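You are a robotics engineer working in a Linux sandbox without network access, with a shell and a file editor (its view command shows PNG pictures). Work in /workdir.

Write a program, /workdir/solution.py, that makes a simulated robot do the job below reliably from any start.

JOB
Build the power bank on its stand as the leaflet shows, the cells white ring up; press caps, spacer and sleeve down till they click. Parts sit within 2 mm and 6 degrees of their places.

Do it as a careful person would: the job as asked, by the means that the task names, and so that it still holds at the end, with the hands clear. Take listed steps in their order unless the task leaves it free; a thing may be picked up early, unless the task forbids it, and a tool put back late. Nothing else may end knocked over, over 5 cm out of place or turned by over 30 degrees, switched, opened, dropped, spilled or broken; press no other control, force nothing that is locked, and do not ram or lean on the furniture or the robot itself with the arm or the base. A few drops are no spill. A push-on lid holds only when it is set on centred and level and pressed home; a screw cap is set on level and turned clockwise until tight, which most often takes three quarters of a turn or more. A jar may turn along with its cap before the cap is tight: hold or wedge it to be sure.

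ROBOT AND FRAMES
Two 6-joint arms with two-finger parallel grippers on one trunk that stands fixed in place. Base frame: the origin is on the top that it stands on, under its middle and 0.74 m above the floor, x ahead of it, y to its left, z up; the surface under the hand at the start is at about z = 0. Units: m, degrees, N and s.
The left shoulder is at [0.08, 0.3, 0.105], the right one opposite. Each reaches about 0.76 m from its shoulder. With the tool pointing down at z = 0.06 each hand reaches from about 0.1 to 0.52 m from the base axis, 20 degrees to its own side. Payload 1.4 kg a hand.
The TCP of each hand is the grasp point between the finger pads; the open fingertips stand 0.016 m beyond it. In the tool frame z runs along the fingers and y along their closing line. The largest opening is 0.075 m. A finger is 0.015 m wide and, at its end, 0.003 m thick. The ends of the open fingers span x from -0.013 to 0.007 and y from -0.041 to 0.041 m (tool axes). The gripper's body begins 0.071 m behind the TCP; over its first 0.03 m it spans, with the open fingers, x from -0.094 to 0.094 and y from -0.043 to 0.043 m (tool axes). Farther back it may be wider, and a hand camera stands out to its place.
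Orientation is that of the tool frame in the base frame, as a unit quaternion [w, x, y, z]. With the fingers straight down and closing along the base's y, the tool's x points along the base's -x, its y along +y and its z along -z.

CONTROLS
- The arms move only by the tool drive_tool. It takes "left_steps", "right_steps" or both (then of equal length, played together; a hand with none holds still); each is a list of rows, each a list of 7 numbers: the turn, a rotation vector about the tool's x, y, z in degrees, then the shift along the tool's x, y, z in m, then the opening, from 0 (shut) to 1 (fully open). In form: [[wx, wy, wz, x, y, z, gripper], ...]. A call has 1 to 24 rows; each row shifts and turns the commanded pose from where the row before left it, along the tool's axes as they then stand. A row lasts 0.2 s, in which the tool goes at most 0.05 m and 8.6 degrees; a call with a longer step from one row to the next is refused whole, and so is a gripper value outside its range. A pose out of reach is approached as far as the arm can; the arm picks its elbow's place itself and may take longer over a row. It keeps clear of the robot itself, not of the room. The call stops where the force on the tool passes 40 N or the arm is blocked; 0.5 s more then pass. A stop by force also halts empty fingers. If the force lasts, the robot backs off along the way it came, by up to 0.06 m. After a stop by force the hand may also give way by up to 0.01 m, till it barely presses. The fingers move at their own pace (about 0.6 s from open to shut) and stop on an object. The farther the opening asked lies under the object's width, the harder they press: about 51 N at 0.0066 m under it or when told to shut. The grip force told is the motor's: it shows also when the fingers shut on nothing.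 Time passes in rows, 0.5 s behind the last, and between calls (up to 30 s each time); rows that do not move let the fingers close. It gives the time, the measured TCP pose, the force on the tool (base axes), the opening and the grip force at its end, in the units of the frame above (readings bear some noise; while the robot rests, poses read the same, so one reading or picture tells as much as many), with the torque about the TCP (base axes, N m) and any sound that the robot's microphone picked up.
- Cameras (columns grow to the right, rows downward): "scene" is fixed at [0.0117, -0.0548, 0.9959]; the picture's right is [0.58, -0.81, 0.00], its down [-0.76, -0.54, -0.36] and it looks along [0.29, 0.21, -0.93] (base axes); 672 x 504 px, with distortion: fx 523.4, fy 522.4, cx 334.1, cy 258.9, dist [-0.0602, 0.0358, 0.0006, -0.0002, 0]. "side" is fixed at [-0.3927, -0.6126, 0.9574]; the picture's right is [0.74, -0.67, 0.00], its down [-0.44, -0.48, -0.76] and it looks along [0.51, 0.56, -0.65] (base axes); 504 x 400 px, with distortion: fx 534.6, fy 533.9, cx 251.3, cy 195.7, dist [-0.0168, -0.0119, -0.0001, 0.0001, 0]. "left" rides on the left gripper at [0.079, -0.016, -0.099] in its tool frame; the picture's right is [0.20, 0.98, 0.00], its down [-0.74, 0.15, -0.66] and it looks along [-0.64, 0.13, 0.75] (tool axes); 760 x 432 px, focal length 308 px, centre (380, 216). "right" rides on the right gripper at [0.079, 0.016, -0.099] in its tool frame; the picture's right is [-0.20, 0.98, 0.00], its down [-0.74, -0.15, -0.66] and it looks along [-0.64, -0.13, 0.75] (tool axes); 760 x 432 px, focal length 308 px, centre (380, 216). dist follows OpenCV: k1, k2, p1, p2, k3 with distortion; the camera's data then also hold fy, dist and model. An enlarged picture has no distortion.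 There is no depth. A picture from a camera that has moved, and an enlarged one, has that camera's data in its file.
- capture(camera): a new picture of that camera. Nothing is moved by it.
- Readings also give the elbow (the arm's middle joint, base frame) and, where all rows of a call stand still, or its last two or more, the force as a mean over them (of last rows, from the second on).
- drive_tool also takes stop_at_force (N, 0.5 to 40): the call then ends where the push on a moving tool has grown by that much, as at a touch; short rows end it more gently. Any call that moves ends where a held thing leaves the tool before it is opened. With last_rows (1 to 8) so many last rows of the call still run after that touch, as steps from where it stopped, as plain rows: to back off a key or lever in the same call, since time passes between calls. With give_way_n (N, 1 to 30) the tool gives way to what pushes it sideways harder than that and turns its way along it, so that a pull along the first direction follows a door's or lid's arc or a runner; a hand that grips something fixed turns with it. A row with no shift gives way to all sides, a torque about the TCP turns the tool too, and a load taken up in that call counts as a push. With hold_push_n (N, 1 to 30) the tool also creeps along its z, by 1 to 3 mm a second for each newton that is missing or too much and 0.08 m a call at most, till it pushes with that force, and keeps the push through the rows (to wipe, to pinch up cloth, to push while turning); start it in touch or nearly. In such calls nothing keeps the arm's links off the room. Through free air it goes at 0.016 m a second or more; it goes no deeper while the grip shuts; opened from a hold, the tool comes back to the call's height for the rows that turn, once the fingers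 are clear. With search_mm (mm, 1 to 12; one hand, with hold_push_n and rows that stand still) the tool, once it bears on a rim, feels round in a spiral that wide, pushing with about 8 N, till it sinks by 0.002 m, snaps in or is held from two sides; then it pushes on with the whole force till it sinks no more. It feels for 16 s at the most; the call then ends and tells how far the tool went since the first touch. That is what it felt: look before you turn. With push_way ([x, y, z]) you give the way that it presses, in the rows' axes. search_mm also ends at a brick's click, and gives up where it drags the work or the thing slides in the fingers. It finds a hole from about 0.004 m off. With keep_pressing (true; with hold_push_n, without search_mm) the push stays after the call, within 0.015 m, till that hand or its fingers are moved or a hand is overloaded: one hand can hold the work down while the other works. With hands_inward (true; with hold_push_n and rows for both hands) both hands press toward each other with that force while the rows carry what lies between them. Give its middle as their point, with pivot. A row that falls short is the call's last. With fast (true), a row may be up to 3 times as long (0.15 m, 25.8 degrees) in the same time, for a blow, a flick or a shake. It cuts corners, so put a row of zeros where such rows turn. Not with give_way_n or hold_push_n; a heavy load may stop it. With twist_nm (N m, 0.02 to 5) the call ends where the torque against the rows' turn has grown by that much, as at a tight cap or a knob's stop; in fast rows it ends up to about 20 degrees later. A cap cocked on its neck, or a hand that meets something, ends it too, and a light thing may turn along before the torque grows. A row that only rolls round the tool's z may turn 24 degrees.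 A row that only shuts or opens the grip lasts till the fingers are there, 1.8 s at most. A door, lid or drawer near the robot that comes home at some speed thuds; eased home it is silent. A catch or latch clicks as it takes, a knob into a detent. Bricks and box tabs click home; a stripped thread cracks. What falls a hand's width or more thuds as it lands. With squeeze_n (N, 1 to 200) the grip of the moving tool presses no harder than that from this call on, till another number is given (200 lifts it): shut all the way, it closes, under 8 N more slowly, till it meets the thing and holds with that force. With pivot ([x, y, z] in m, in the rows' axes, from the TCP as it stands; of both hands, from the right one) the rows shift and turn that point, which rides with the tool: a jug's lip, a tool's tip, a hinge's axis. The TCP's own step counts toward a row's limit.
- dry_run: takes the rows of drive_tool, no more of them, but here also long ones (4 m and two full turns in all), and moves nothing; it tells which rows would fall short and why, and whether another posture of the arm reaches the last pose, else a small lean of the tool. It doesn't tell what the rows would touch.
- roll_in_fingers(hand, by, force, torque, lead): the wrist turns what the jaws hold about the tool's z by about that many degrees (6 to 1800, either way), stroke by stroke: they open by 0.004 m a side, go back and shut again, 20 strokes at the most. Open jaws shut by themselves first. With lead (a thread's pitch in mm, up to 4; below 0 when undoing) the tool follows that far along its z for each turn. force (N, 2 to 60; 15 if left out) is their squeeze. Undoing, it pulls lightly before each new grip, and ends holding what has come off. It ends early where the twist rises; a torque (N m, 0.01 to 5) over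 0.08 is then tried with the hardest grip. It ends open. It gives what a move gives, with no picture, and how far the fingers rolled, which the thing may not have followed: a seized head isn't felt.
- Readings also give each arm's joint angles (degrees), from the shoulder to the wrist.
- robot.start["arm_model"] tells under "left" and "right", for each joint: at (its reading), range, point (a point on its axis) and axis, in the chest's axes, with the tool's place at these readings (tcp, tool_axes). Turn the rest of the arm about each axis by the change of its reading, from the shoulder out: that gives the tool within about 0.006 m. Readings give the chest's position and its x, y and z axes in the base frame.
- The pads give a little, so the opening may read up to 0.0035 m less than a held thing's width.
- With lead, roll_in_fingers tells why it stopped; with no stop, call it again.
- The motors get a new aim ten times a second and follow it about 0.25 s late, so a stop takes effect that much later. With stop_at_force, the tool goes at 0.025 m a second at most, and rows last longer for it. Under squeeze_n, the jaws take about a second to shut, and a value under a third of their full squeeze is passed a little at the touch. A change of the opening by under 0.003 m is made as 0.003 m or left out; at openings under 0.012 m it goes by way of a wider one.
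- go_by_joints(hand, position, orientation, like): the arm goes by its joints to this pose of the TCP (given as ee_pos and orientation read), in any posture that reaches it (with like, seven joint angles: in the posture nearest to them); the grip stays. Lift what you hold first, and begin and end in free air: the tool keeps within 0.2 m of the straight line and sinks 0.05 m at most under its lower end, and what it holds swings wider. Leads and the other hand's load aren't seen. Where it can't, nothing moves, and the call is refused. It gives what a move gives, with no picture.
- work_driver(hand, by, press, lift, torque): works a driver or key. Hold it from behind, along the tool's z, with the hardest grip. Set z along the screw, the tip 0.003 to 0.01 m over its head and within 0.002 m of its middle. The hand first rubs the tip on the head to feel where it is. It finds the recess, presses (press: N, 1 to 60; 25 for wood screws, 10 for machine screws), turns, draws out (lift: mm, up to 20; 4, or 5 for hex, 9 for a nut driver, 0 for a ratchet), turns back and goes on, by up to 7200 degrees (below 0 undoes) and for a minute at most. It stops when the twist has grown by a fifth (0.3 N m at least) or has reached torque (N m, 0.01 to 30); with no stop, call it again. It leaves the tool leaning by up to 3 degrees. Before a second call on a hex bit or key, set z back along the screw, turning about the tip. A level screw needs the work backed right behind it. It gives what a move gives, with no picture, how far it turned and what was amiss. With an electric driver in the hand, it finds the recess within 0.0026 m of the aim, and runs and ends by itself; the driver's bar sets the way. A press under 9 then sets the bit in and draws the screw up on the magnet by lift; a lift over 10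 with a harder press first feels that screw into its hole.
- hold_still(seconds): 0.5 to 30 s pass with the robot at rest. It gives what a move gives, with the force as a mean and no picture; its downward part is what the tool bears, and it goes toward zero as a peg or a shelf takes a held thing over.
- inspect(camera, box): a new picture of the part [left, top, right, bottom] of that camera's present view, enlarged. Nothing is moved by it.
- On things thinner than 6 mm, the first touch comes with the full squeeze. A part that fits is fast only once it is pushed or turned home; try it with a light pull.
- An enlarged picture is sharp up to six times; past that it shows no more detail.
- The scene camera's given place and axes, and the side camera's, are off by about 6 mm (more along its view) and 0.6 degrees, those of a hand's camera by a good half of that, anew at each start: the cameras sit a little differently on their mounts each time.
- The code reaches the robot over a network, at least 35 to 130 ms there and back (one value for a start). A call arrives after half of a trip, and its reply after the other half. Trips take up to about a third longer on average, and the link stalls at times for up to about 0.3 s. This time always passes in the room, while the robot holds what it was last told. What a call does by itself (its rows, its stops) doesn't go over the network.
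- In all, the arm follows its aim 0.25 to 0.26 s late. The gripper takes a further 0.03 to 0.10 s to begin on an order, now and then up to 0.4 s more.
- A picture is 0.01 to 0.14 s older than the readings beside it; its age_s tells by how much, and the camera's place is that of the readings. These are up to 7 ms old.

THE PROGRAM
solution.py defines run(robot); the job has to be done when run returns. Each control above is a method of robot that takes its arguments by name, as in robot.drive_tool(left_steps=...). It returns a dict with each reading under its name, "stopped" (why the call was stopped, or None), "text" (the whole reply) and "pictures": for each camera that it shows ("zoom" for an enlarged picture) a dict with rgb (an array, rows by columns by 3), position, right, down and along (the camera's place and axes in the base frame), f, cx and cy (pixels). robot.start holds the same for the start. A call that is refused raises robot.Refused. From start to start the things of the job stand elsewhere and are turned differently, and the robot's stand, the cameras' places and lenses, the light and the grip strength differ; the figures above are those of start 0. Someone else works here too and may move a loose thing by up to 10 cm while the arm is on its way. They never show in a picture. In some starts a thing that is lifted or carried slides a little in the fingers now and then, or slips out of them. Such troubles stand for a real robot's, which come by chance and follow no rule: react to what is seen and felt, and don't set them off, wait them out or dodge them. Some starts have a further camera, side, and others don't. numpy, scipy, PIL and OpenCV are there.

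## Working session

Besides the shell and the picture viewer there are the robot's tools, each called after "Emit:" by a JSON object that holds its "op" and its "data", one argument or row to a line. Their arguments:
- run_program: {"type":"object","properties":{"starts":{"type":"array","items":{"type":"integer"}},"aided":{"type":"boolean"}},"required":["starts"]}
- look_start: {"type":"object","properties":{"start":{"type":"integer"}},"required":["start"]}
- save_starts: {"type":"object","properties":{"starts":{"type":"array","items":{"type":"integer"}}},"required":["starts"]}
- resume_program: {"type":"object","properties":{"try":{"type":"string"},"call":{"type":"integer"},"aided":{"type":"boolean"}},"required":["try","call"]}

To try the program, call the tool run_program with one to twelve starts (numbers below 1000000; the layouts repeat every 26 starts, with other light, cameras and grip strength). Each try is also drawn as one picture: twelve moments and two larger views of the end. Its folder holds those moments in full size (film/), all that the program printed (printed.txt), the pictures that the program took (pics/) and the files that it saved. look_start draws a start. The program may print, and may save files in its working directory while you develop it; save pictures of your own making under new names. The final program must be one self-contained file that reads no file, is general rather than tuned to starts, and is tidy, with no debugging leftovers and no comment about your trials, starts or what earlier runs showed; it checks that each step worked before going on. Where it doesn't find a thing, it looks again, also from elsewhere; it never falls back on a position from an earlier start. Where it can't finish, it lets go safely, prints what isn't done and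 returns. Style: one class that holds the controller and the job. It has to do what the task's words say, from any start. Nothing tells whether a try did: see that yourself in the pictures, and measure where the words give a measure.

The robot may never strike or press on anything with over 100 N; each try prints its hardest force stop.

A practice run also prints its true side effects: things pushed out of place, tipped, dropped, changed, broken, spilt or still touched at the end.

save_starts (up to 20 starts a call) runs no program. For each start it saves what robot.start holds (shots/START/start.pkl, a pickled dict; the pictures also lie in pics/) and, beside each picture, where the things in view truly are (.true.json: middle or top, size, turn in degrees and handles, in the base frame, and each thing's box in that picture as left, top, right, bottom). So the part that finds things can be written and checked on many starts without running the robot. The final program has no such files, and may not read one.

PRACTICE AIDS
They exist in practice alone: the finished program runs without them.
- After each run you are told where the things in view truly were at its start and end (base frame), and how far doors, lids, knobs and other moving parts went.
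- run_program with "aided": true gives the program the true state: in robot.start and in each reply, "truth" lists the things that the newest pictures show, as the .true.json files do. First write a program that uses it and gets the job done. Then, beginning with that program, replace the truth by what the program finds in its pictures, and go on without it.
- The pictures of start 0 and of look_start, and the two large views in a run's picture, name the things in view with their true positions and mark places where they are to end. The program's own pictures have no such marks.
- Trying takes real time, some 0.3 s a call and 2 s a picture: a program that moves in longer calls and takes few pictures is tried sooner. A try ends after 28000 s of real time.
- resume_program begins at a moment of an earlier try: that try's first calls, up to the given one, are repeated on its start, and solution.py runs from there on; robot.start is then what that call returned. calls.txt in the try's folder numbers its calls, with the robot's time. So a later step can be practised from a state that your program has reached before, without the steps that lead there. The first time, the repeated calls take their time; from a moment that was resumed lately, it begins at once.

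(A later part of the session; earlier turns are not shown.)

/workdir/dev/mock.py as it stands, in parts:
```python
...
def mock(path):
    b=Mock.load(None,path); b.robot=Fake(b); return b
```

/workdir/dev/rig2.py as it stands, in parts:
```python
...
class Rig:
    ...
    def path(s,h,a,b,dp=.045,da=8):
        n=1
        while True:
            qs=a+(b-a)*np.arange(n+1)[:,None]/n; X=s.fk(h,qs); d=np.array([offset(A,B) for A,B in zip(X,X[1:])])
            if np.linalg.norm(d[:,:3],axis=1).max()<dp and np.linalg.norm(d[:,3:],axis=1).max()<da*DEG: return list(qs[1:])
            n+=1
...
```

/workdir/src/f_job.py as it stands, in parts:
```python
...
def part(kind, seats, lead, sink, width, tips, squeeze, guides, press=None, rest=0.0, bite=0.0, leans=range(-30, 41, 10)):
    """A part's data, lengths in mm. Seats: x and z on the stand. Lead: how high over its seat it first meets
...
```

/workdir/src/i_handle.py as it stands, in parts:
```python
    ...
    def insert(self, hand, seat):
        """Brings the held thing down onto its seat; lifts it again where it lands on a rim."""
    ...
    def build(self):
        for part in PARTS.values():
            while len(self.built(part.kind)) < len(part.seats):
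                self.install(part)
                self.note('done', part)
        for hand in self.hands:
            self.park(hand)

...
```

```bash
cd /workdir; cat src/h_plan.py src/i_handle.py
```

```text
    # ------------------------------------------------------------ choosing grips

    def strain(self, X, rise):
        """For each hand, how awkward it is to take the tool to the poses X, straight down from so much higher."""
        lowest = (X[..., 2, :3] @ HAND_CORNERS.T).min(-1) + X[..., 2, 3]
        shared = (np.arccos(np.clip(-X[..., 2, 2], -1, 1)) / (22 * DEG)) ** 2 + excess(0.012 - lowest, 0.002)
        costs = []
        for hand in self.hands:
            q = np.array([inverse(hand.base, shift(z=z) @ X) for z in (0, rise)]) - hand.error.sum(0)
            room, elbow = slack(q).min(0), np.nan_to_num(q[..., 2]).min(0)
            radius = np.linalg.norm(X[..., :2, 3] - hand.base[:2], axis=-1)
            costs.append(shared + 50 * (room < 2.5 * DEG) + excess(9 * DEG - room, 4 * DEG) + excess(-35 * DEG - elbow, 10 * DEG)
                         + excess(0.17 - radius, 0.015) + excess(radius - 0.33, 0.12))
        return np.array(costs)

    def crowding(self, X, rise, costs, near, width):
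        """The costs of the tool poses X, raised for the lack of room round the hand."""
        for hand, cost in zip(self.hands, costs):
            usable = cost < min(100, costs.min() + 40)
            if usable.any():
                q = np.stack([inverse(hand.base, shift(z=z) @ X[usable]) for z in (0, rise)]) - hand.error.sum(0)
                room = self.clearance(hand, q, near, width, other=False).min(0)
                cost[usable] += excess(0.004 - room, 0.004)
            cost[~usable] += 100
        return costs

    def seat_costs(self, thing):
        """The free seats, both ways round, and their costs by hand and grip. A row fills toward the camera."""
        part = thing.part
        filled = np.array([t.seat[0, 3] for t in self.built(part.kind)])
        free = np.array([seat for seat in part.seats if seat[0, 3] not in filled])
        seats = (free[:, None] @ FLIPS).reshape(-1, 4, 4)
        X = self.pose(self.stand) @ seats[:, None] @ part.grips
        costs = self.crowding(X, part.lead, self.strain(X, part.lead + 0.012), self.built() + [thing], part.width)
        for k, seat in enumerate(seats):
            ahead = -seat[0, 0] * (filled - seat[0, 3]) > 0
            behind = -seat[0, 0] * (free[:, 0, 3] - seat[0, 3]) < 0
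            costs[:, k] += (3 * ahead.any() + behind.sum()) * (part.kind == 'cell')
        return seats, costs

    def free_spots(self, thing):
        """Poses for the thing on the bare table, the place that each belongs to, and a cost for its lack of room."""
        points = FEET[::5, ::5].reshape(-1, 3)
        points = points[(points[:, 0] > 0.1) & (points[:, 0] < 0.44) & (np.abs(points[:, 1] - 0.12) < 0.45)]
        rests = [turn(EZ, a * DEG) for a in range(0, 180, 30)]
        if thing.kind == 'cell':
            rests = rests[:1] + [turn(EZ, a * DEG) @ lying(thing.shape) for a in range(0, 360, 30) if thing.pose[2, 2] < 0.7]
        places = np.array([shift(*point) @ rest for point in points for rest in rests])
        outline = load_balls(np.eye(4), thing.shape)[:, :3] @ np.swapaxes(places[:, :3, :3], 1, 2) + places[:, None, :3, 3]
        outline[..., 2] = 0.005
        room = room_distance(self.room(), outline)
        for X, radius, _ in FIXTURES:
            room = np.minimum(room, prism_distance(X, (radius, radius), 1, outline) - 0.02)
        for other in self.found():
            if other is not thing:
                margin = 0.025 * (other.part.rest > 0) + 0.01 * (other.shape.high[2] > 0.05 or other is self.stand)
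                room = np.minimum(room, prism_distance(self.pose(other), other.shape.high, other.shape.high[2], outline) - margin)
        room = room.min(1)
        poses = [(k, places[k] @ T) for k in np.flatnonzero(room > 0.012) for T in symmetries(thing.kind, places[k])]
        owners = np.array([k for k, _ in poses], int)
        return np.array([X for _, X in poses]), owners, excess(0.04 - room[owners], 0.012)

    def plan(self, thing):
        """The next leg of a thing's way: hand, turn of its axes, grip, and the seat or the spot where it ends."""
        part, turns = thing.part, symmetries(thing.kind, self.pose(thing))
        X = self.pose(thing) @ turns[:, None] @ part.grips
        near = [thing] + self.built() * (thing.parent is self.stand)
        picks = self.crowding(X, 0.025, self.strain(X, 0.025), near, part.width + 0.014)
        seats, sets = self.seat_costs(thing)
        direct = onward = sets.min(1)
        if (picks.min(1) + direct).min() > 8 and part.grips[:, 2, 3].max() > TIP + 2 * MM:
            spots, relays = self.relays(thing, picks.min(1), direct)
            onward = np.minimum(direct, relays.min(1))
        total = picks.min(1) + onward
        h, k = np.unravel_index(total.argmin(), total.shape)
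        leg = Record(thing=thing, hand=self.hands[h], turn=turns[picks[h, :, k].argmin()], grip=part.grips[k], cost=total.min(),
                     seat=seats[sets[h, :, k].argmin()], spot=spots[relays[h, :, k].argmin()] if onward[h, k] < direct[h, k] else None)
        return leg

    def relays(self, thing, picks, direct):
        """Spots at which the thing may change hands or grips, up to twice, and the cost from there on by hand
        and grip. The room round the hand is only worked out for the places that would be chosen."""
        spots, owners, tight = self.free_spots(thing)
        X = spots[:, None] @ thing.part.grips
        costs, checked = self.strain(X, 0.025), set()
        for _ in range(25):
            onward = direct
            for _ in range(2):
                resting = np.full(owners.max() + 1, np.inf)
                np.minimum.at(resting, owners, (costs + onward[:, None]).min((0, 2)))
                relays = costs + (resting[owners] + tight + 6)[:, None]
                onward = np.minimum(direct, relays.min(1))
            place = owners[(relays + picks[:, None]).min((0, 2)).argmin()]
            if place in checked:
                break
            checked.add(place)
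            here = owners == place
            costs[:, here] = self.crowding(X[here], 0.025, costs[:, here], [thing], thing.part.width + 0.014)
        return spots, relays

    # ------------------------------------------------------------ handling

    def look(self, hand, things, zoom=True):
        view = self.photograph(hand, things if zoom else ())
        return [self.observe(view, thing) for thing in things]

    def regard(self, hand, X, guides=()):
        """Takes the held thing to the pose X and looks how it sits in the fingers. Where its outline is
        unclear there, as that of the foot cap is before the stand, it is looked at farther aside."""
        def posture(aside):
            return self.posture(hand, shift(z=abs(aside) / 4) @ X @ shift(y=aside) @ inv(hand.held.pose))

        sides = sorted((0.065, -0.065), key=lambda aside: abs(posture(aside)[2]) / 10 - self.clearance(hand, posture(aside)))
        for aside in [0] * (hand.held.kind != 'foot cap') + sides:
            self.travel(hand, posture(aside))
            view = self.photograph(hand)
            if any(self.observe(view, hand.held, 0.8, SLIP * size ** 2) for size in (0.4, 1.5)):
                if aside:
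                    self.travel(hand, posture(0))
                    view = self.photograph(hand)
                return [self.observe(view, guide) for guide in guides]
        raise RuntimeError(f'the {hand.held.kind} sits badly in the fingers')

    def watch(self, hand):
        """Looks at the held thing close to its place, where the dark foot cap is lost in its own shadow."""
        thing, guides = hand.held, self.guides(hand.held)
        view = self.photograph(hand, [thing] + guides[:1])
        if thing.kind != 'foot cap' and not self.observe(view, thing, 0.75, SLIP * 0.05 ** 2):
            self.observe(view, thing, 0.85, SLIP)
        return [self.observe(view, guide) for guide in guides]

    def unsure(self, thing, across, up, tilt, spin):
        """Widens the estimate of a thing at rest: mm and degrees in the base's axes."""
        X = self.pose(thing)
        self.loosen(thing, level_spread(X, across, across, up, tilt, tilt, 0.01 if thing.kind == 'cell' and X[2, 2] > 0.7 else spin))

    def rise(self, hand, height):
        self.glide(hand, shift(z=height) @ self.pose(hand), 0.04)

    def pick(self, hand, thing, grip):
        part = thing.part
        depth = depth_of(self.pose(thing), thing.shape, grip)
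        widths = np.minimum(part.width + np.array([0.03, 0.024, 0.019, 0.014]), 0.075)
        q = np.array([self.posture(hand, shift(z=z) @ self.pose(thing) @ grip) for z in (0, 0.015, 0.03)])
        near = [thing] + self.built() * (thing.parent is self.stand)
        hand.opening = max(widths, key=lambda w: min(self.clearance(hand, q, near, w, other=False).min(), 0.005) + 0.05 * w)
        doubt = np.sqrt(np.trace(self.uncertainty(hand, thing)[:3, :3]))
        self.travel(hand, self.posture(hand, shift(z=min(depth, 0.04) + 0.03 + 2 * doubt) @ self.pose(thing) @ grip))
        self.unsure(thing, 3, 0.3, 0.2, 3)
        if not self.look(hand, [thing], zoom=False)[0]:
            thing.pose = None
            raise RuntimeError(f'the {thing.kind} is not where it was')
        self.move(hand, [self.posture(hand, shift(z=depth + 0.012) @ self.pose(thing) @ grip)], 0.3)
        self.look(hand, [thing])
        for _ in range(3):
            above = shift(z=depth + 0.012) @ self.pose(thing) @ grip
            if abs(offset(above, self.pose(hand))[1]) < 0.2 * (hand.opening - part.width):
                break
            self.approach(hand, self.posture(hand, above))
        self.lower(hand, self.pose(thing) @ grip, (0.7 if part.thin else 2.5) * MM)
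        self.grip(hand, 0, squeeze_n=part.squeeze)
        self.note('width', thing, self.width(hand))
        if abs(self.width(hand) - part.width + 1 * MM) > 3 * MM:
            self.grip(hand, self.width(hand) + 0.012)
            self.rise(hand, depth + 0.02)
            raise RuntimeError(f'the {thing.kind} was not gripped well')
        slide = offset(inv(grip), self.relative(hand, thing)[0]) * [1, 0, 1, 0, 1, 0]
        self.restart(thing, hand, nudge(inv(grip), slide), spread(1, 0.3, 1, 1, 1.5, 0.01 if thing.kind == 'cell' else 0.5))
        hand.held = thing
        self.rise(hand, 0.025)

    def release(self, hand, parent, gap=0.007):
        """Opens the fingers and draws them up till they are clear of the thing."""
        thing, hand.held = hand.held, None
        depth = depth_of(self.pose(thing), thing.shape, inv(thing.pose))
        self.attach(thing, parent)
        self.grip(hand, self.width(hand) + gap)
        self.rise(hand, depth + 0.02)
        return thing

    def put_down(self, hand, spot):
        thing = hand.held
        self.regard(hand, shift(z=0.025) @ spot)
        self.glide(hand, shift(z=0.008) @ spot @ inv(thing.pose))
        self.glide(hand, shift(z=-0.005) @ spot @ inv(thing.pose), 0.012, scatter=None)
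        X = self.pose(thing)
        self.release(hand, None, 0.012)
        rest = flat(*X[:2, 3], 0, 0) @ shift(*-spot[:2, 3]) @ spot
        self.restart(thing, None, rest, np.zeros((6, 6)))
        self.unsure(thing, 5, 0.4, 0.3, 3)
        if not self.look(hand, [thing], zoom=False)[0]:
            thing.pose = None

    # ------------------------------------------------------------ fitting

    def guides(self, thing):
        """The built parts that show the thing's place: of the cells, the two that are nearest to it."""
        cells = sorted(self.built('cell'), key=lambda t: np.linalg.norm(self.relative(t, thing)[0][:2, 3]))
        return [t for kind in thing.part.guides for t in (cells[:2] if kind == 'cell' else self.built(kind)) if t is not thing]

    def place_of(self, thing, seat, height=0.0):
        """The thing's pose at a height over its seat, going by where the part that takes it really sits."""
        base = self.built(thing.part.guides[0])[0]
        origin, stand = self.pose(base) @ inv(base.seat), self.pose(self.stand)
        axes = stand @ turn(EZ, yaw_of(inv(stand) @ origin)) @ seat
        return frame(axes[:3, :3], apply(origin, seat[:3, 3] + EZ * thing.part.lead)) @ shift(z=height - thing.part.lead)

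    def misfit(self, thing, seat):
        """How far the thing is off its seat: sideways at its worse end, in height, and in tilt."""
        miss = offset(self.place_of(thing, seat), self.pose(thing))
        self.note('misfit', thing, miss)
        return sideways(miss, thing.shape), miss[2], np.linalg.norm(miss[3:5])

    def crossing(self, hand, entry, q):
        """The posture, and the held thing's miss, when the shoulder alone lowers it from q to its entry."""
        q = q.copy()
        for _ in range(3):
            X = forward(hand.base, np.array([q, q + [0, 1e-4, 0, 0, 0, 0]]) + hand.error.sum(0))
            z = (inv(entry) @ X @ hand.held.pose)[:, 2, 3]
            q[1] -= z[0] * 1e-4 / (z[1] - z[0])
        return q, offset(entry, forward(hand.base, q + hand.error.sum(0)) @ hand.held.pose)

    def align(self, hand, seat):
        """Sets all joints but the shoulder for the entry, so that the last descent needs that joint alone.
        Each round turns just the joints whose own scatter is less than the miss that they mend."""
        thing = hand.held
        weights = np.array([1, 1, 0, 0.03, 0.03, lever(thing.shape)]) / MM
        goal = self.posture(hand, self.place_of(thing, seat, thing.part.lead) @ inv(thing.pose))
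        goal[1] -= 0.008 / self.reach(hand)
        for attempt in range(12):
            self.approach(hand, goal)
            self.watch(hand)
            entry = self.place_of(thing, seat, thing.part.lead)
            posture, miss = self.crossing(hand, entry, hand.read)
            self.note('align', thing, miss, sideways(miss, thing.shape))
            if sideways(miss, thing.shape) < (0.7 + 0.05 * attempt) * MM and np.linalg.norm(miss[3:5]) < 1.3 * DEG:
                break
            rates = np.array([self.crossing(hand, entry, hand.read + 1e-3 * e)[1] - miss for e in np.eye(6)]).T / 1e-3
            goal = hand.read + best_turns(rates * weights[:, None], miss * weights)
            gap = (self.crossing(hand, entry, goal)[0][1] - goal[1]) * self.reach(hand)
            if not 0.0055 < gap < 0.013:
                goal[1] += (gap - 0.008) / self.reach(hand)
        return posture[1]

    def push(self, hand):
        return self.reading[hand.name + '_contact_force'][2]

    def sink(self, hand, seat, shoulder):
        """Lowers the held thing by the shoulder, past the given angle, till it is in or bears on something."""
        part, shoulder_only = hand.held.part, np.eye(6)[1]
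        self.follow(hand, hand.read + np.outer(eased(8), shoulder_only * (shoulder - hand.read[1] + part.sink / self.reach(hand))), None)
        for _ in range(8):
            inside = self.misfit(hand.held, seat)[1] < part.lead - part.sink + 0.5 * MM
            if inside or self.push(hand) > (8 if part.sink > 2 * MM else 3):
                break
            self.send(hand, [hand.aim + shoulder_only * 0.003 / self.reach(hand)])

    def insert(self, hand, seat):
        """Brings the held thing down onto its seat; lifts it again where it lands on a rim."""
        thing, part = hand.held, hand.held.part
        for _ in range(3):
            self.regard(hand, self.place_of(thing, seat, part.lead + 0.022), self.guides(thing))
            self.sink(hand, seat, self.align(hand, seat))
            self.watch(hand)
            aside, height, _ = self.misfit(thing, seat)
            if aside < 1.6 * MM and (height < part.lead - part.sink / 2 or part.sink <= 2 * MM):
                if part.lead > 0.01:
                    self.glide(hand, self.place_of(thing, seat, -0.004) @ inv(thing.pose), 0.015, scatter=None)
                return
            self.rise(hand, max(part.lead - height, 0) + 0.012)
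        raise RuntimeError(f'the {thing.kind} does not go in')

    def press(self, hand, force):
        """Sends the command on down past what the tool bears on, till it clicks or pushes with the force."""
        X, clicks = forward(hand.base, hand.aim), self.clicks
        for depth in np.arange(1, 14) * 0.006:
            self.send(hand, [inverse(hand.base, shift(z=-depth) @ X)] * 2)
            self.note('press', depth, self.push(hand) / 1000, self.pose(hand)[2, 3])
            if self.clicks > clicks or self.push(hand) > force:
                break
        self.send(hand, [inverse(hand.base, shift(z=-d) @ X) for d in np.linspace(depth, 0, 4)[1:]])

    def tap(self, hand, thing, grip):
        """Presses a cap home with the fingertips."""
        height, gap = np.multiply(thing.part.press, MM)
        corners = apply(grip, [(6 * MM, 0, TIP), (-5 * MM, 0, TIP)])
        touch = shift(*(EZ * height - corners[corners[:, 2].argmin()]) * [abs(grip[0, 2]) > 0.1, 0, 1]) @ grip
        self.grip(hand, gap, squeeze_n=20)
        self.glide(hand, shift(z=0.012) @ self.pose(thing) @ touch)
        self.look(hand, self.guides(thing)[:1] + [thing] * (thing.kind != 'foot cap'))
        self.lower(hand, shift(z=0.002) @ self.pose(thing) @ touch, 0.01)
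        self.glide(hand, shift(z=-0.004) @ self.pose(thing) @ touch, 0.012, scatter=None)
        self.press(hand, 33)
        self.rise(hand, 0.03)
        self.grip(hand, 0.045)

    def check(self, hand, thing, seat):
        """Looks whether the thing, let go, is on its seat."""
        self.restart(thing, self.stand, inv(self.pose(self.stand)) @ self.place_of(thing, seat, 1 * MM), np.zeros((6, 6)))
        self.unsure(thing, 1.5, 2.5, 2, 1.5)
        if thing.kind == 'foot cap':
            return self.look(hand, [self.stand])[0]
        seen = self.look(hand, self.guides(thing) + [thing])[-1]
        aside, height, tilt = self.misfit(thing, seat)
        return seen and aside < 2 * MM and height < 3 * MM and tilt < 4 * DEG

    def fit(self, hand, seat):
        thing, clicks, grip = hand.held, self.clicks, inv(hand.held.pose)
        self.insert(hand, seat)
        if thing.part.press == 'held' and self.clicks == clicks:
            self.press(hand, 33)
        self.release(hand, self.stand)
        good = self.check(hand, thing, seat)
        self.note('checked', thing, good)
        if isinstance(thing.part.press, tuple) and self.clicks == clicks:
            self.tap(hand, thing, grip)
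            good = self.check(hand, thing, seat)
        self.note('fitted', thing, good, self.clicks - clicks)
        thing.seat = seat
        self.expect(self.stand, thing, seat, 0.6, 0.6, 0.6, 1, 0.5, 0.7)

    # ------------------------------------------------------------ the job

    def fetch(self, part):
        """Gets a loose part of this kind into a hand that can fit it; gives the hand and the seat."""
        loose = [t for t in self.found(part.kind) if t.seat is None]
        for _ in range(5):
            if not loose or loose[0].pose is None:
                break
            leg = min((self.plan(t) for t in loose), key=lambda leg: leg.cost)
            self.note('plan', leg)
            thing, loose = leg.thing, [leg.thing]
            self.redefine(thing, thing.parent, thing.pose @ leg.turn, adjoint(inv(leg.turn)) @ np.eye(len(self.cov))[thing.slot])
            self.park(self.mate(leg.hand))
            self.pick(leg.hand, thing, leg.grip)
            if leg.spot is None:
                return leg.hand, leg.seat
            self.put_down(leg.hand, leg.spot)
        raise RuntimeError(f'no {part.kind} is at hand')

    def recover(self):
        """Draws back after a trouble and looks for what is missing."""
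        for hand in self.hands:
            if hand.held and self.width(hand) < hand.held.part.width - 5 * MM or 'left the tool' in self.reading['text'] and hand.held:
                hand.held.pose = hand.held = None
                self.grip(hand, 0.05)
        if len(self.found()) < len(self.things):
            for hand in self.hands:
                self.park(hand)
            self.search([self.kept(self.photograph(hand)) for hand in self.hands] + [self.overview()])

    def install(self, part):
        hand = seat = None
        for _ in range(8):
            try:
                if not (hand and hand.held):
                    hand, seat = self.fetch(part)
                return self.fit(hand, seat)
            except (RuntimeError, self.robot.Refused) as trouble:
                print(f'{part.kind}: {trouble}')
                self.note('TROUBLE', str(trouble))
                self.recover()
        raise RuntimeError(f'the {part.kind} could not be fitted')

    def build(self):
        for part in PARTS.values():
            while len(self.built(part.kind)) < len(part.seats):
                self.install(part)
                self.note('done', part)
        for hand in self.hands:
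            self.park(hand)

    def note(self, *what):
        pass
```

```bash
cd /workdir; cat dev/lib.py dev/dbg.py dev/mock.py dev/show.py dev/lg.sh dev/tr.py solution.py
```

```text
import glob,pickle,time,sys
import linecache
_src=''.join(open(_f).read() for _f in sorted(glob.glob('/workdir/src/*.py'))); linecache.cache['ALL']=(len(_src),None,_src.splitlines(True),'ALL'); exec(compile(_src,'ALL','exec'))
np.set_printoptions(precision=3,suppress=True,linewidth=200)
from mont import mont
from tr import truth
KIND={'steel assembly stand':'stand','black foot cap':'foot cap','copper contact plate':'plate','white cell spacer':'spacer','purple round cell':'cell','red cell bridge':'bridge','green charger board':'board','blue metal sleeve':'sleeve','grey top cap':'top cap','orange dust cap':'dust cap'}
def rpose(r,h):
    w,x,y,z=r[h+'_orientation']; return frame(Rotation.from_quat([x,y,z,w]).as_matrix(),r[h+'_ee_pos'])
def mkview(c,gain=None):
    g=table_gain(c['rgb']) if gain is None else gain
    if g is None: g=np.ones(3,np.float32)
    return Record(image=c['rgb'].astype(np.float32)*g.astype(np.float32),f=c['f'],centre=np.array([c['cx'],c['cy']])-.5,pose=camera_pose(c),gain=g)
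def draw(v,items,k=1,gamma=1):
    im=(255*np.clip(v.image[...,::-1]/255,0,1)**gamma).astype(np.uint8)
    if k!=1: im=cv2.resize(im,None,fx=k,fy=k,interpolation=cv2.INTER_CUBIC)
    im=np.ascontiguousarray(im)
    for it in items:
        X,sh=it[:2]; P=outline(v,X,sh,4/k,it[2] if len(it)>2 else ())[0]
        for p in np.round((pixels(v,apply(X,P))+.5)*k-.5).astype(int): im[p[1],p[0]]=(0,255,255)
    return im
def cropat(v,X,im,half,k=1):
    c=pixels(v,X[:3,3])*k; return cv2.getRectSubPix(im,(2*half[0],2*half[1]),(float(round(c[0])),float(round(c[1]))))
def tpose(t):
    k=KIND[t['name']]; x,y,z=t['centre']
    if k=='sleeve' and t['foot_top_z'][1]-t['foot_top_z'][0]<.05:
        return flat(x,y,.0147,t['yaw']*DEG)@turn(EX,np.pi/2)@shift(z=-.043)
    return flat(x,y,t['foot_top_z'][0],t['yaw']*DEG)
from lib import *
import lib,os
U=np.array([MM]*3+[DEG]*3)
class Counter:
    def __init__(s,robot,n=0): s._r=robot; s.n=n; s.start=robot.start; s.Refused=robot.Refused; s.last=robot.start; s.truth={}
    def __getattr__(s,k):
        f=getattr(s._r,k)
        def g(**kw):
            s.n+=1; r=f(**kw)
            if r.get('truth'): s.seen=r['truth']
            if 'text' in r and k not in('inspect','capture'):
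                t=[l for l in r['text'].split('\n') if not l.startswith(('left_','right_','chest','clock','truth')) and 'allow a turn' not in l]
                if any(t): LOG('   TEXT',' | '.join(t)[:300])
            return r
        return g
_log=[None]
def LOG(*a):
    if _log[0] is None: _log[0]=open('log.txt','w')
    print(*a,file=_log[0],flush=True)
def f2(a,n=2): return '['+' '.join(f'{x:.{n}f}' for x in np.ravel(a))+']'
class Dev(PowerBankBuilder):
    keep=True
    def __init__(s,robot):
        super().__init__(Counter(robot)); s.obs=[]
    def note(s,what,*a):
        n=s.robot.n
        if what in('observe','fingers','adopt'):
            view,thing,Z,fit,good=a
            LOG(n,what,thing.kind,getattr(view.camera,'name','kept'),'f%d'%view.f,'OK' if good else 'NO',*(['None'] if fit is None else ['m%.2f s%.2f'%(fit.match,fit.share),f2(offset(Z,fit.pose)/U,1)]))
            if s.keep and view.image.shape[0]<1000:
                if not hasattr(view,'id'):
                    view.id=len(glob.glob('view*.jpg')); cv2.imwrite('view%03d.jpg'%view.id,np.clip(view.image[...,::-1]*.8,0,255).astype(np.uint8),[1,96])
                with open('obs.pkl','ab') as f: pickle.dump(dict(n=n,id=view.id,f=view.f,centre=view.centre,kind=thing.kind,Z=Z,fit=fit,good=good,held=any(thing.parent is h for h in s.hands),built=getattr(thing,'seat',None) is not None,
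                    blockers=[(Y,next((k for k in MODELS if MODELS[k] is m),None) or m.bodies[0][0][0,1]*2-.00036,g) for Y,m,g in (s.blockers(view,thing,Z) if what!='fingers' else [])]),f)
        elif what=='route': LOG(n,'route',a[0].name,'%.1f'%(a[1]*1e3),f2(np.array(a[2])[:,:3]/DEG,0))
        elif what=='plan':
            l=a[0]; LOG(n,'PLAN',l.thing.kind,f2(s.pose(l.thing)[:3,3]*1e3,0),l.hand.name,'lean %.0f z %.0f cost %.1f'%(np.arctan2(l.grip[0,2],-l.grip[2,2])/DEG,l.grip[2,3]*1e3,l.cost),'seat %.0f/%d'%(l.seat[0,3]*1e3,l.seat[0,0]) if l.spot is None else 'spot '+f2(l.spot[:3,3]*1e3,0))
        elif what=='misfit': LOG(n,what,a[0].kind,f2(a[1]/U,1),'F',f2([s.push(h) for h in s.hands if h.held],1))
        elif what=='done': s.tell(a[0].kind); s.snap('%s%d'%(a[0].kind.replace(' ',''),len(s.built(a[0].kind))))
        else: LOG(n,what,*[x.kind if hasattr(x,'kind') else f2(x/U) if np.shape(x)==(6,) else '%.2f'%(x*1e3) if isinstance(x,float) else x for x in a])
    def follow(s,hand,goals,scatter=2.,**o):
        r0=hand.read
        try: super().follow(hand,goals,scatter,**o)
        finally: LOG(s.robot.n,'   mv',hand.name[0],len(goals),'t%.0f'%s.reading['clock'],'d',f2((goals[-1]-r0)/DEG,1),'miss',f2((hand.read-goals[-1])/DEG),'F',f2(s.reading[hand.name+'_contact_force'],1))
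    def send(s,hand,aims,**o):
        r0,a0=hand.read,hand.aim
        try: super().send(hand,aims,**o)
        finally:
            if s.keep:
                with open('moves.pkl','ab') as f: pickle.dump(dict(n=s.robot.n,hand=hand.name,r0=r0,a0=a0,aims=np.array(aims),r1=hand.read,held=hand.held and hand.held.kind,F=s.reading[hand.name+'_contact_force'],T=s.reading[hand.name+'_torque'],who=[sys._getframe(k).f_code.co_name for k in (1,2,3,4)],stop=s.reading['stopped'],sag=hand.sag,fr=hand.friction,t=s.reading['clock']),f)
    def search(s,views):
        if not isinstance(s.robot,Record):
            s.views=[Record(**{**{k:x for k,x in v.__dict__.items() if k not in('tints','coarse')},'image':cv2.imencode('.jpg',np.clip(v.image*.8,0,255).astype(np.uint8),[1,97,cv2.IMWRITE_JPEG_SAMPLING_FACTOR,cv2.IMWRITE_JPEG_SAMPLING_FACTOR_444])[1]}) for v in views]
            s.snap('search%d'%s.robot.n); s.views=None
        return super().search(views)
    def tell(s,*kinds):
        T=getattr(s.robot,'seen',None)
        if not T: return
        st=[t for t in T if 'stand' in t['name']]
        if st: s.tstand=st[0]
        S=inv(flat(*s.tstand['centre'][:2],0,s.tstand['yaw']*DEG))
        for t in T:
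            c=apply(S,t['centre'])
            if KIND.get(t['name']) in kinds and np.linalg.norm(c[:2])<.07: LOG('   TRUE',KIND[t['name']],f2(c*1e3,1),t['foot_top_z'],'yaw',(t['yaw']-s.tstand['yaw']+90)%180-90,'tilt',t.get('tilt'))
    def snap(s,tag):
        r=s.robot; s.robot=None; s.n=r.n; fl=s.field; s.field=None; rd=s.reading; s.reading={k:v for k,v in rd.items() if k!='pictures'}
        pickle.dump(s.__dict__,open(f'state_{tag}.pkl','wb')); s.robot=r; s.field=fl; s.reading=rd; LOG('SNAP',tag,r.n)
    @classmethod
    def load(c,robot,path):
        s=c.__new__(c); s.__dict__=pickle.load(open(path,'rb')); s.robot=Counter(robot,s.n) if robot else Record(n=0)
        for t in s.things:
            t.shape=MODELS[t.kind]; t.part=PARTS[t.kind]
            if not hasattr(t,'seat'): t.seat=np.eye(4) if t.kind=='stand' else None if not t.built else min((x@F for x in t.part.seats for F in FLIPS),key=lambda X:np.abs(X-t.pose).sum())
        s.__dict__.setdefault('clicks',0)
        for h in s.hands:
            h.__dict__.setdefault('sag',np.zeros(6))
            if not hasattr(h,'lag_cov'): h.lag_cov=np.tile(np.diag([0.3 * DEG, 0.15 * DEG]) ** 2, (6, 1, 1))
        for v in getattr(s,'views',None) or []: v.image=cv2.imdecode(v.image,1).astype(np.float32)/.8
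        if not robot: s.keep=False
        elif 'left_joint angles' in robot.start:
            old=s.reading; s.reading=robot.start
            d=max(np.abs(s.joints(h.name)-h.read).max()/DEG+100*abs(s.width(h)-old[h.name+'_width'])*5 for h in s.hands); LOG('LOAD diff %.2f'%d)
            assert d<2,'replay diverged %.1f'%d
            s.take_reading(robot.start)
        else: s.reading=dict(s.reading)
        return s
from ana import *
import dbg
dbg._log[0]=open('/tmp/mock.log','w')
class Fake:
    Refused=KeyError
    def __init__(s,b):
        s.b=b; s.n=0; s.r=dict(b.reading); s.cmd={h.name:forward(h.base,h.aim) for h in b.hands}; s.q={h.name:h.read.copy() for h in b.hands}
    def drive_tool(s,**kw):
        s.n+=1
        for h in BASES:
            rows=kw.get(h+'_steps',[]); assert len(rows)<=24
            for r in rows:
                assert np.linalg.norm(r[:3])<=8.6 and np.linalg.norm(r[3:6])<=.05 and 0<=r[6]<=1,r
                s.cmd[h]=nudge(s.cmd[h],np.r_[r[3:6],np.array(r[:3])*DEG]); c=inverse(BASES[h],s.cmd[h])
                assert slack(c)>-1.5*DEG,(c/DEG)
                s.q[h]=np.clip(s.q[h],c-FRICTION,c+FRICTION); s.r['clock']+=.2
                s.r[h+'_width']=r[6]*.075 if r[6] else getattr(s.b,'expected',0)
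            q=s.q[h]/DEG*SIGNS[h]+[0,0,90,0,90,0]; s.r[h+'_joint angles']=list(np.insert(q,2,0).round(1))
        s.r['text']=''; s.r['stopped']=None; return dict(s.r)
class Mock(Dev):
    def photograph(s,hand,things=()): s.robot.n+=1; return Record(camera=hand.camera)
    def observe(s,view,thing,least=.6,moved=None): s.expect(view.camera,thing,s.relative(view.camera,thing)[0],.2,.2,.2,.2,.2,.2); return True
    def carve(s,v): pass
    def pick(s,hand,thing,*a,**k): s.expected=thing.part.width; return super().pick(hand,thing,*a,**k)
    def snap(s,t): pass
def mock(path):
    b=Mock.load(None,path); b.robot=Fake(b); return b
from ana import *
def loadobs(run):
    O=[]
    with open(glob.glob(f'/workdir/runs/{run}*/obs.pkl')[0] if '/' not in run else run+'/obs.pkl','rb') as f:
        while True:
            try: O.append(pickle.load(f))
            except EOFError: break
    d=os.path.dirname(f.name)
    for o in O: o['dir']=d
    return O
def oview(o): return Record(image=cv2.imread(o['dir']+'/view%03d.jpg'%o['id'])[...,::-1].astype(np.float32)/.8,f=o['f'],centre=o['centre'])
def oblock(o): return [(Y,MODELS[k] if isinstance(k,str) else jaws(k) if i==0 else MODELS['foot cap'],g) for i,(Y,k,g) in enumerate(o['blockers'])]
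def show(run,ns,cols=2,k=1,gamma=.7,lines=True,out='/workdir/v/a.png',crop=None):
    O=loadobs(run); ims=[]
    for n in ns:
        L=[o for o in O if o['n']==n and o['kind'] in MODELS]; v=oview(L[0]); L=[o for o in L if o['id']==L[0]['id']]
        im=draw(v,[],k,gamma)
        for o in L if lines else []:
            X=o['fit'].pose if o['fit'] else o['Z']; P=outline(v,X,MODELS[o['kind']],5/k,oblock(o))[0]
            for p in np.round((pixels(v,apply(X,P))+.5)*k-.5).astype(int): im[p[1],p[0]]=(0,255,255) if o['good'] else (0,0,255)
        if crop: im=im[int(crop[1]*k):int(crop[3]*k),int(crop[0]*k):int(crop[2]*k)]
        ims.append(im)
    mont(ims,cols,out,ns)
if __name__=='__main__':
    a=sys.argv; show(a[1],[int(x) for x in a[2].split(',')],**eval('dict(%s)'%(a[3] if len(a)>3 else '')))
#!/bin/bash
# lg.sh run [from] [to] : condensed log
awk -v a=${2:-0} -v b=${3:-99999} '{if($1+0>0)n=$1} n>=a&&n<=b' runs/$1*/log.txt | grep -vE " (kept|scene) f" | grep -vE "${X:-   mv|allow a|route|observe|lowered|adopt|fingers}" | cut -c1-${W:-130}
import json,glob
def truth(s):
    T=[]
    for f in glob.glob(f'/workdir/shots/{s}/pics/*.true.json'):
        for t in json.load(open(f))['things']:
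            if not any(t['name']==u['name'] and t['centre']==u['centre'] for u in T): T.append(t)
    return T
import sys; sys.path.insert(0,'/workdir/dev')
from steps import *
def run(robot):
    b=Dev(robot); b.survey(); b.snap('survey')
    if b.pose(b.found('sleeve')[0])[2,2]<.5:
        for k in ('sleeve','top cap','dust cap'): del PARTS[k]
    try: b.build()
    except RuntimeError as e: print(e)
```

```bash
cd /workdir; export OMP_NUM_THREADS=1; cat /tmp/t.py; cat dev/ana.py; cat > /tmp/t.py <<'E'
import sys; sys.path.insert(0,'/workdir/dev')
from mock import *
b=mock('/workdir/runs/032_start%s/state_survey.pkl'%sys.argv[1])
try: b.build()
except RuntimeError as e: print(e)
E
timeout 300 python3 /tmp/t.py 21; grep -vE "   mv|route|lowered" /tmp/mock.log | grep -n -m40 -A0 -E "cell|PLAN" | cut -c1-150
```

```text
import sys; sys.path.insert(0,'/workdir/dev')
from mock import *
for s in (3,7,10,21):
    b=mock('/workdir/runs/032_start%d/state_survey.pkl'%s); t=time.time()
    try: b.build()
    except RuntimeError as e: print(e)
    print(s,time.time()-t,b.robot.n,b.reading['clock'])
from dbg import *
def compare(b,s,show=True):
    T=[t for t in truth(s%26) if t['name'] in KIND]; A=[];B=[];N=[]
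    for t in b.found():
        X=b.pose(t); c=apply(X,(t.shape.low+t.shape.high)/2)
        C=[u for u in T if KIND[u['name']]==t.kind]
        if not C: continue
        u=min(C,key=lambda u:np.linalg.norm(c-u['centre'])); A.append(c);B.append(u['centre']);N.append((t.kind,((yaw_of(X)/DEG-u['yaw']+90)%180-90)*(t.kind!='cell')))
    A=np.array(A);B=np.array(B); ok=np.linalg.norm(A-B,axis=1)<.05
    a=A[:,0]+1j*A[:,1]; c=B[:,0]+1j*B[:,1]; r=np.sum((c[ok]-c[ok].mean())*np.conj(a[ok]-a[ok].mean())); r/=abs(r)
    e=((a-a[ok].mean())*r+c[ok].mean()-c)*1e3
    print(s,'shift',f2((A-B)[ok].mean(0)*1e3,0),'rot %.1f'%(np.angle(r)/DEG),'rms %.1f'%np.sqrt(np.mean(abs(e[ok])**2)),'bad',[(n[0],round(abs(x)),round(n[1]+np.angle(r)/DEG*(n[0]!='cell'))) for n,x in zip(N,e) if abs(x)>4 or abs(n[1]+np.angle(r)/DEG*(n[0]!='cell'))>3],'missing',[t.kind for t in b.things if t.pose is None])
def hmap(b,k=2):
    F=distance_field(b.heights); h=(F<=0.001).sum(-1)
    im=cv2.applyColorMap(np.clip(h*12,0,255).astype(np.uint8),cv2.COLORMAP_JET); im[h==0]=0
    im=cv2.resize(im,None,fx=k,fy=k,interpolation=0)
    for t in b.found():
        p=(apply(b.pose(t),t.shape.corners)[:,:2]-BENCH[0])/GRID*k
        cv2.polylines(im,[cv2.convexHull(p[:,::-1].astype(np.int32))],True,(255,255,255),1)
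    return im[::-1,::-1].copy()
cell: the cell does not go in
cell: the cell does not go in
cell: the cell does not go in
cell: the cell does not go in
cell: the cell does not go in
cell: the cell does not go in
cell: the cell does not go in
cell: the cell does not go in
cell: the cell does not go in
cell: the cell does not go in
the cell could not be fitted
1:0 PLAN foot cap [247 474 13] left lean -10 z 19 cost 0.4 seat 0/-1
--
21:42 PLAN plate [302 463 13] left lean -10 z 16 cost 0.4 seat 0/-1
--
29:59 PLAN spacer [149 91 -0] left lean -10 z 26 cost 0.4 seat 0/-1
--
50:89 PLAN cell [367 298 0] left lean 0 z 66 cost 0.0 seat -42/-1
51:95 width cell 18.40
52:100 align cell [-0.15 0.05 -0.00 0.00 0.02 0.03] 0.16
53:101 misfit cell [-2.1 -0.0 15.2 -0.0 1.8 0.0] F [-0.1]
54:102 misfit cell [-2.1 -0.0 15.2 -0.0 1.8 0.0] F [-0.1]
55:107 align cell [-0.15 0.05 -0.00 0.00 0.02 0.03] 0.16
56:108 misfit cell [-2.1 -0.0 15.2 -0.0 1.8 0.0] F [-0.1]
57:109 misfit cell [-2.1 -0.0 15.2 -0.0 1.8 0.0] F [-0.1]
58:114 align cell [-0.15 0.05 -0.00 0.00 0.02 0.03] 0.16
59:115 misfit cell [-2.1 -0.0 15.2 -0.0 1.8 0.0] F [-0.1]
60:116 misfit cell [-2.1 -0.0 15.2 -0.0 1.8 0.0] F [-0.1]
61:117 TROUBLE the cell does not go in
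62:121 align cell [-0.15 0.05 -0.00 0.00 0.02 0.03] 0.16
63:122 misfit cell [-2.1 -0.0 15.2 -0.0 1.8 0.0] F [-0.1]
64:123 misfit cell [-2.1 -0.0 15.2 -0.0 1.8 0.0] F [-0.1]
65:128 align cell [-0.15 0.05 -0.00 0.00 0.02 0.03] 0.16
66:129 misfit cell [-2.2 -0.0 14.8 -0.1 1.9 0.0] F [-0.1]
67:130 misfit cell [-2.2 -0.0 14.8 -0.1 1.9 0.0] F [-0.1]
68:135 align cell [-0.14 -0.24 -0.00 0.00 0.02 -0.17] 0.28
69:136 misfit cell [-2.2 -0.3 14.8 -0.1 1.9 -0.2] F [-0.1]
70:137 misfit cell [-2.2 -0.3 14.8 -0.1 1.9 -0.2] F [-0.1]
71:138 TROUBLE the cell does not go in
72:142 align cell [-0.15 0.05 -0.00 0.00 0.02 0.03] 0.16
73:143 misfit cell [-2.2 -0.0 14.8 -0.1 1.9 0.0] F [-0.1]
74:144 misfit cell [-2.2 -0.0 14.8 -0.1 1.9 0.0] F [-0.1]
75:149 align cell [0.41 0.07 -0.00 0.01 -0.10 0.03] 0.42
76:150 misfit cell [-1.6 0.0 15.1 -0.0 1.7 0.0] F [-0.1]
77:151 misfit cell [-1.6 0.0 15.1 -0.0 1.7 0.0] F [-0.1]
78:155 misfit cell [0.0 0.0 1.0 -0.0 0.0 0.0] F []
79:155 checked cell True
80:155 fitted cell True 0
81:155 PLAN cell [45 71 0] left lean 0 z 66 cost 0.0 seat -21/-1
82:161 width cell 18.40
83:166 align cell [0.07 -0.21 -0.00 -0.10 -0.01 0.13] 0.23
84:167 misfit cell [-2.1 -0.3 15.1 -0.2 2.0 0.1] F [-0.1]
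85:168 misfit cell [-2.1 -0.3 15.1 -0.2 2.0 0.1] F [-0.1]
86:173 align cell [0.07 -0.07 -0.00 0.00 -0.01 -0.07] 0.10
```

```bash
cd /workdir; export OMP_NUM_THREADS=1; python3 - <<'E'
import re
p='src/i_handle.py'; s=open(p).read()
s=s.replace("""            if aside < 1.6 * MM and (height < part.lead - part.sink / 2 or part.sink <= 2 * MM):
""","""            if aside < 1.6 * MM if part.sink <= 2 * MM else aside < 3.5 * MM and height < part.lead - part.sink / 2:
""")
open(p,'w').write(s)
E
timeout 300 python3 /tmp/t.py 21; grep -E "PLAN|TROUBLE" /tmp/mock.log | cut -c1-150; cat solution.py
```

```text
0 PLAN foot cap [247 474 13] left lean -10 z 19 cost 0.4 seat 0/-1
42 PLAN plate [302 463 13] left lean -10 z 16 cost 0.4 seat 0/-1
59 PLAN spacer [149 91 -0] left lean -10 z 26 cost 0.4 seat 0/-1
89 PLAN cell [367 298 0] left lean 0 z 66 cost 0.0 seat -42/-1
106 PLAN cell [45 71 0] left lean 0 z 66 cost 0.0 seat -21/-1
123 PLAN cell [418 179 0] left lean 0 z 66 cost 0.2 seat 0/-1
141 PLAN cell [87 -78 0] left lean 0 z 66 cost 1.8 seat 21/-1
159 PLAN cell [474 -13 0] right lean 20 z 65 cost 17.6 spot [140 -20 0]
import sys; sys.path.insert(0,'/workdir/dev')
from steps import *
def run(robot):
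    b=Dev(robot); b.survey(); b.snap('survey')
    if b.pose(b.found('sleeve')[0])[2,2]<.5:
        for k in ('sleeve','top cap','dust cap'): del PARTS[k]
    try: b.build()
    except RuntimeError as e: print(e)Traceback (most recent call last):
  File "/tmp/t.py", line 4, in <module>
    try: b.build()
         ~~~~~~~^^
  File "ALL", line 1564, in build
    self.install(part)
    ~~~~~~~~~~~~^^^^^^
  File "ALL", line 1553, in install
    hand, seat = self.fetch(part)
                 ~~~~~~~~~~^^^^^^
  File "ALL", line 1534, in fetch
    self.put_down(leg.hand, leg.spot)
    ~~~~~~~~~~~~~^^^^^^^^^^^^^^^^^^^^
  File "ALL", line 1379, in put_down
    self.regard(hand, shift(z=0.025) @ spot)
    ~~~~~~~~~~~^^^^^^^^^^^^^^^^^^^^^^^^^^^^^
  File "ALL", line 1311, in regard
    self.travel(hand, posture(aside))
    ~~~~~~~~~~~^^^^^^^^^^^^^^^^^^^^^^
  File "ALL", line 1188, in travel
    self.move(hand, stops, 0.8 if hand.held else 1.0)
    ~~~~~~~~~^^^^^^^^^^^^^^^^^^^^^^^^^^^^^^^^^^^^^^^^
  File "ALL", line 1071, in move
    self.follow(hand, goals[1:], **options)
    ~~~~~~~~~~~^^^^^^^^^^^^^^^^^^^^^^^^^^^^
  File "/workdir/dev/dbg.py", line 43, in follow
    try: super().follow(hand,goals,scatter,**o)
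         ~~~~~~~~~~~~~~^^^^^^^^^^^^^^^^^^^^^^^^
  File "ALL", line 1052, in follow
    self.send(hand, aims, **options)
    ~~~~~~~~~^^^^^^^^^^^^^^^^^^^^^^^
  File "/workdir/dev/dbg.py", line 47, in send
    try: super().send(hand,aims,**o)
         ~~~~~~~~~~~~^^^^^^^^^^^^^^^
  File "ALL", line 1035, in send
    self.take_reading(self.robot.drive_tool(**{hand.name + '_steps': rows[first:first + 24]}, **options))
                      ~~~~~~~~~~~~~~~~~~~~~^^^^^^^^^^^^^^^^^^^^^^^^^^^^^^^^^^^^^^^^^^^^^^^^^^^^^^^^^^^^^
  File "/workdir/dev/mock.py", line 15, in drive_tool
    assert slack(c)>-1.5*DEG,(c/DEG)
           ^^^^^^^^^^^^^^^^^
AssertionError: [36.232    nan    nan    nan -2.273  6.912]
```

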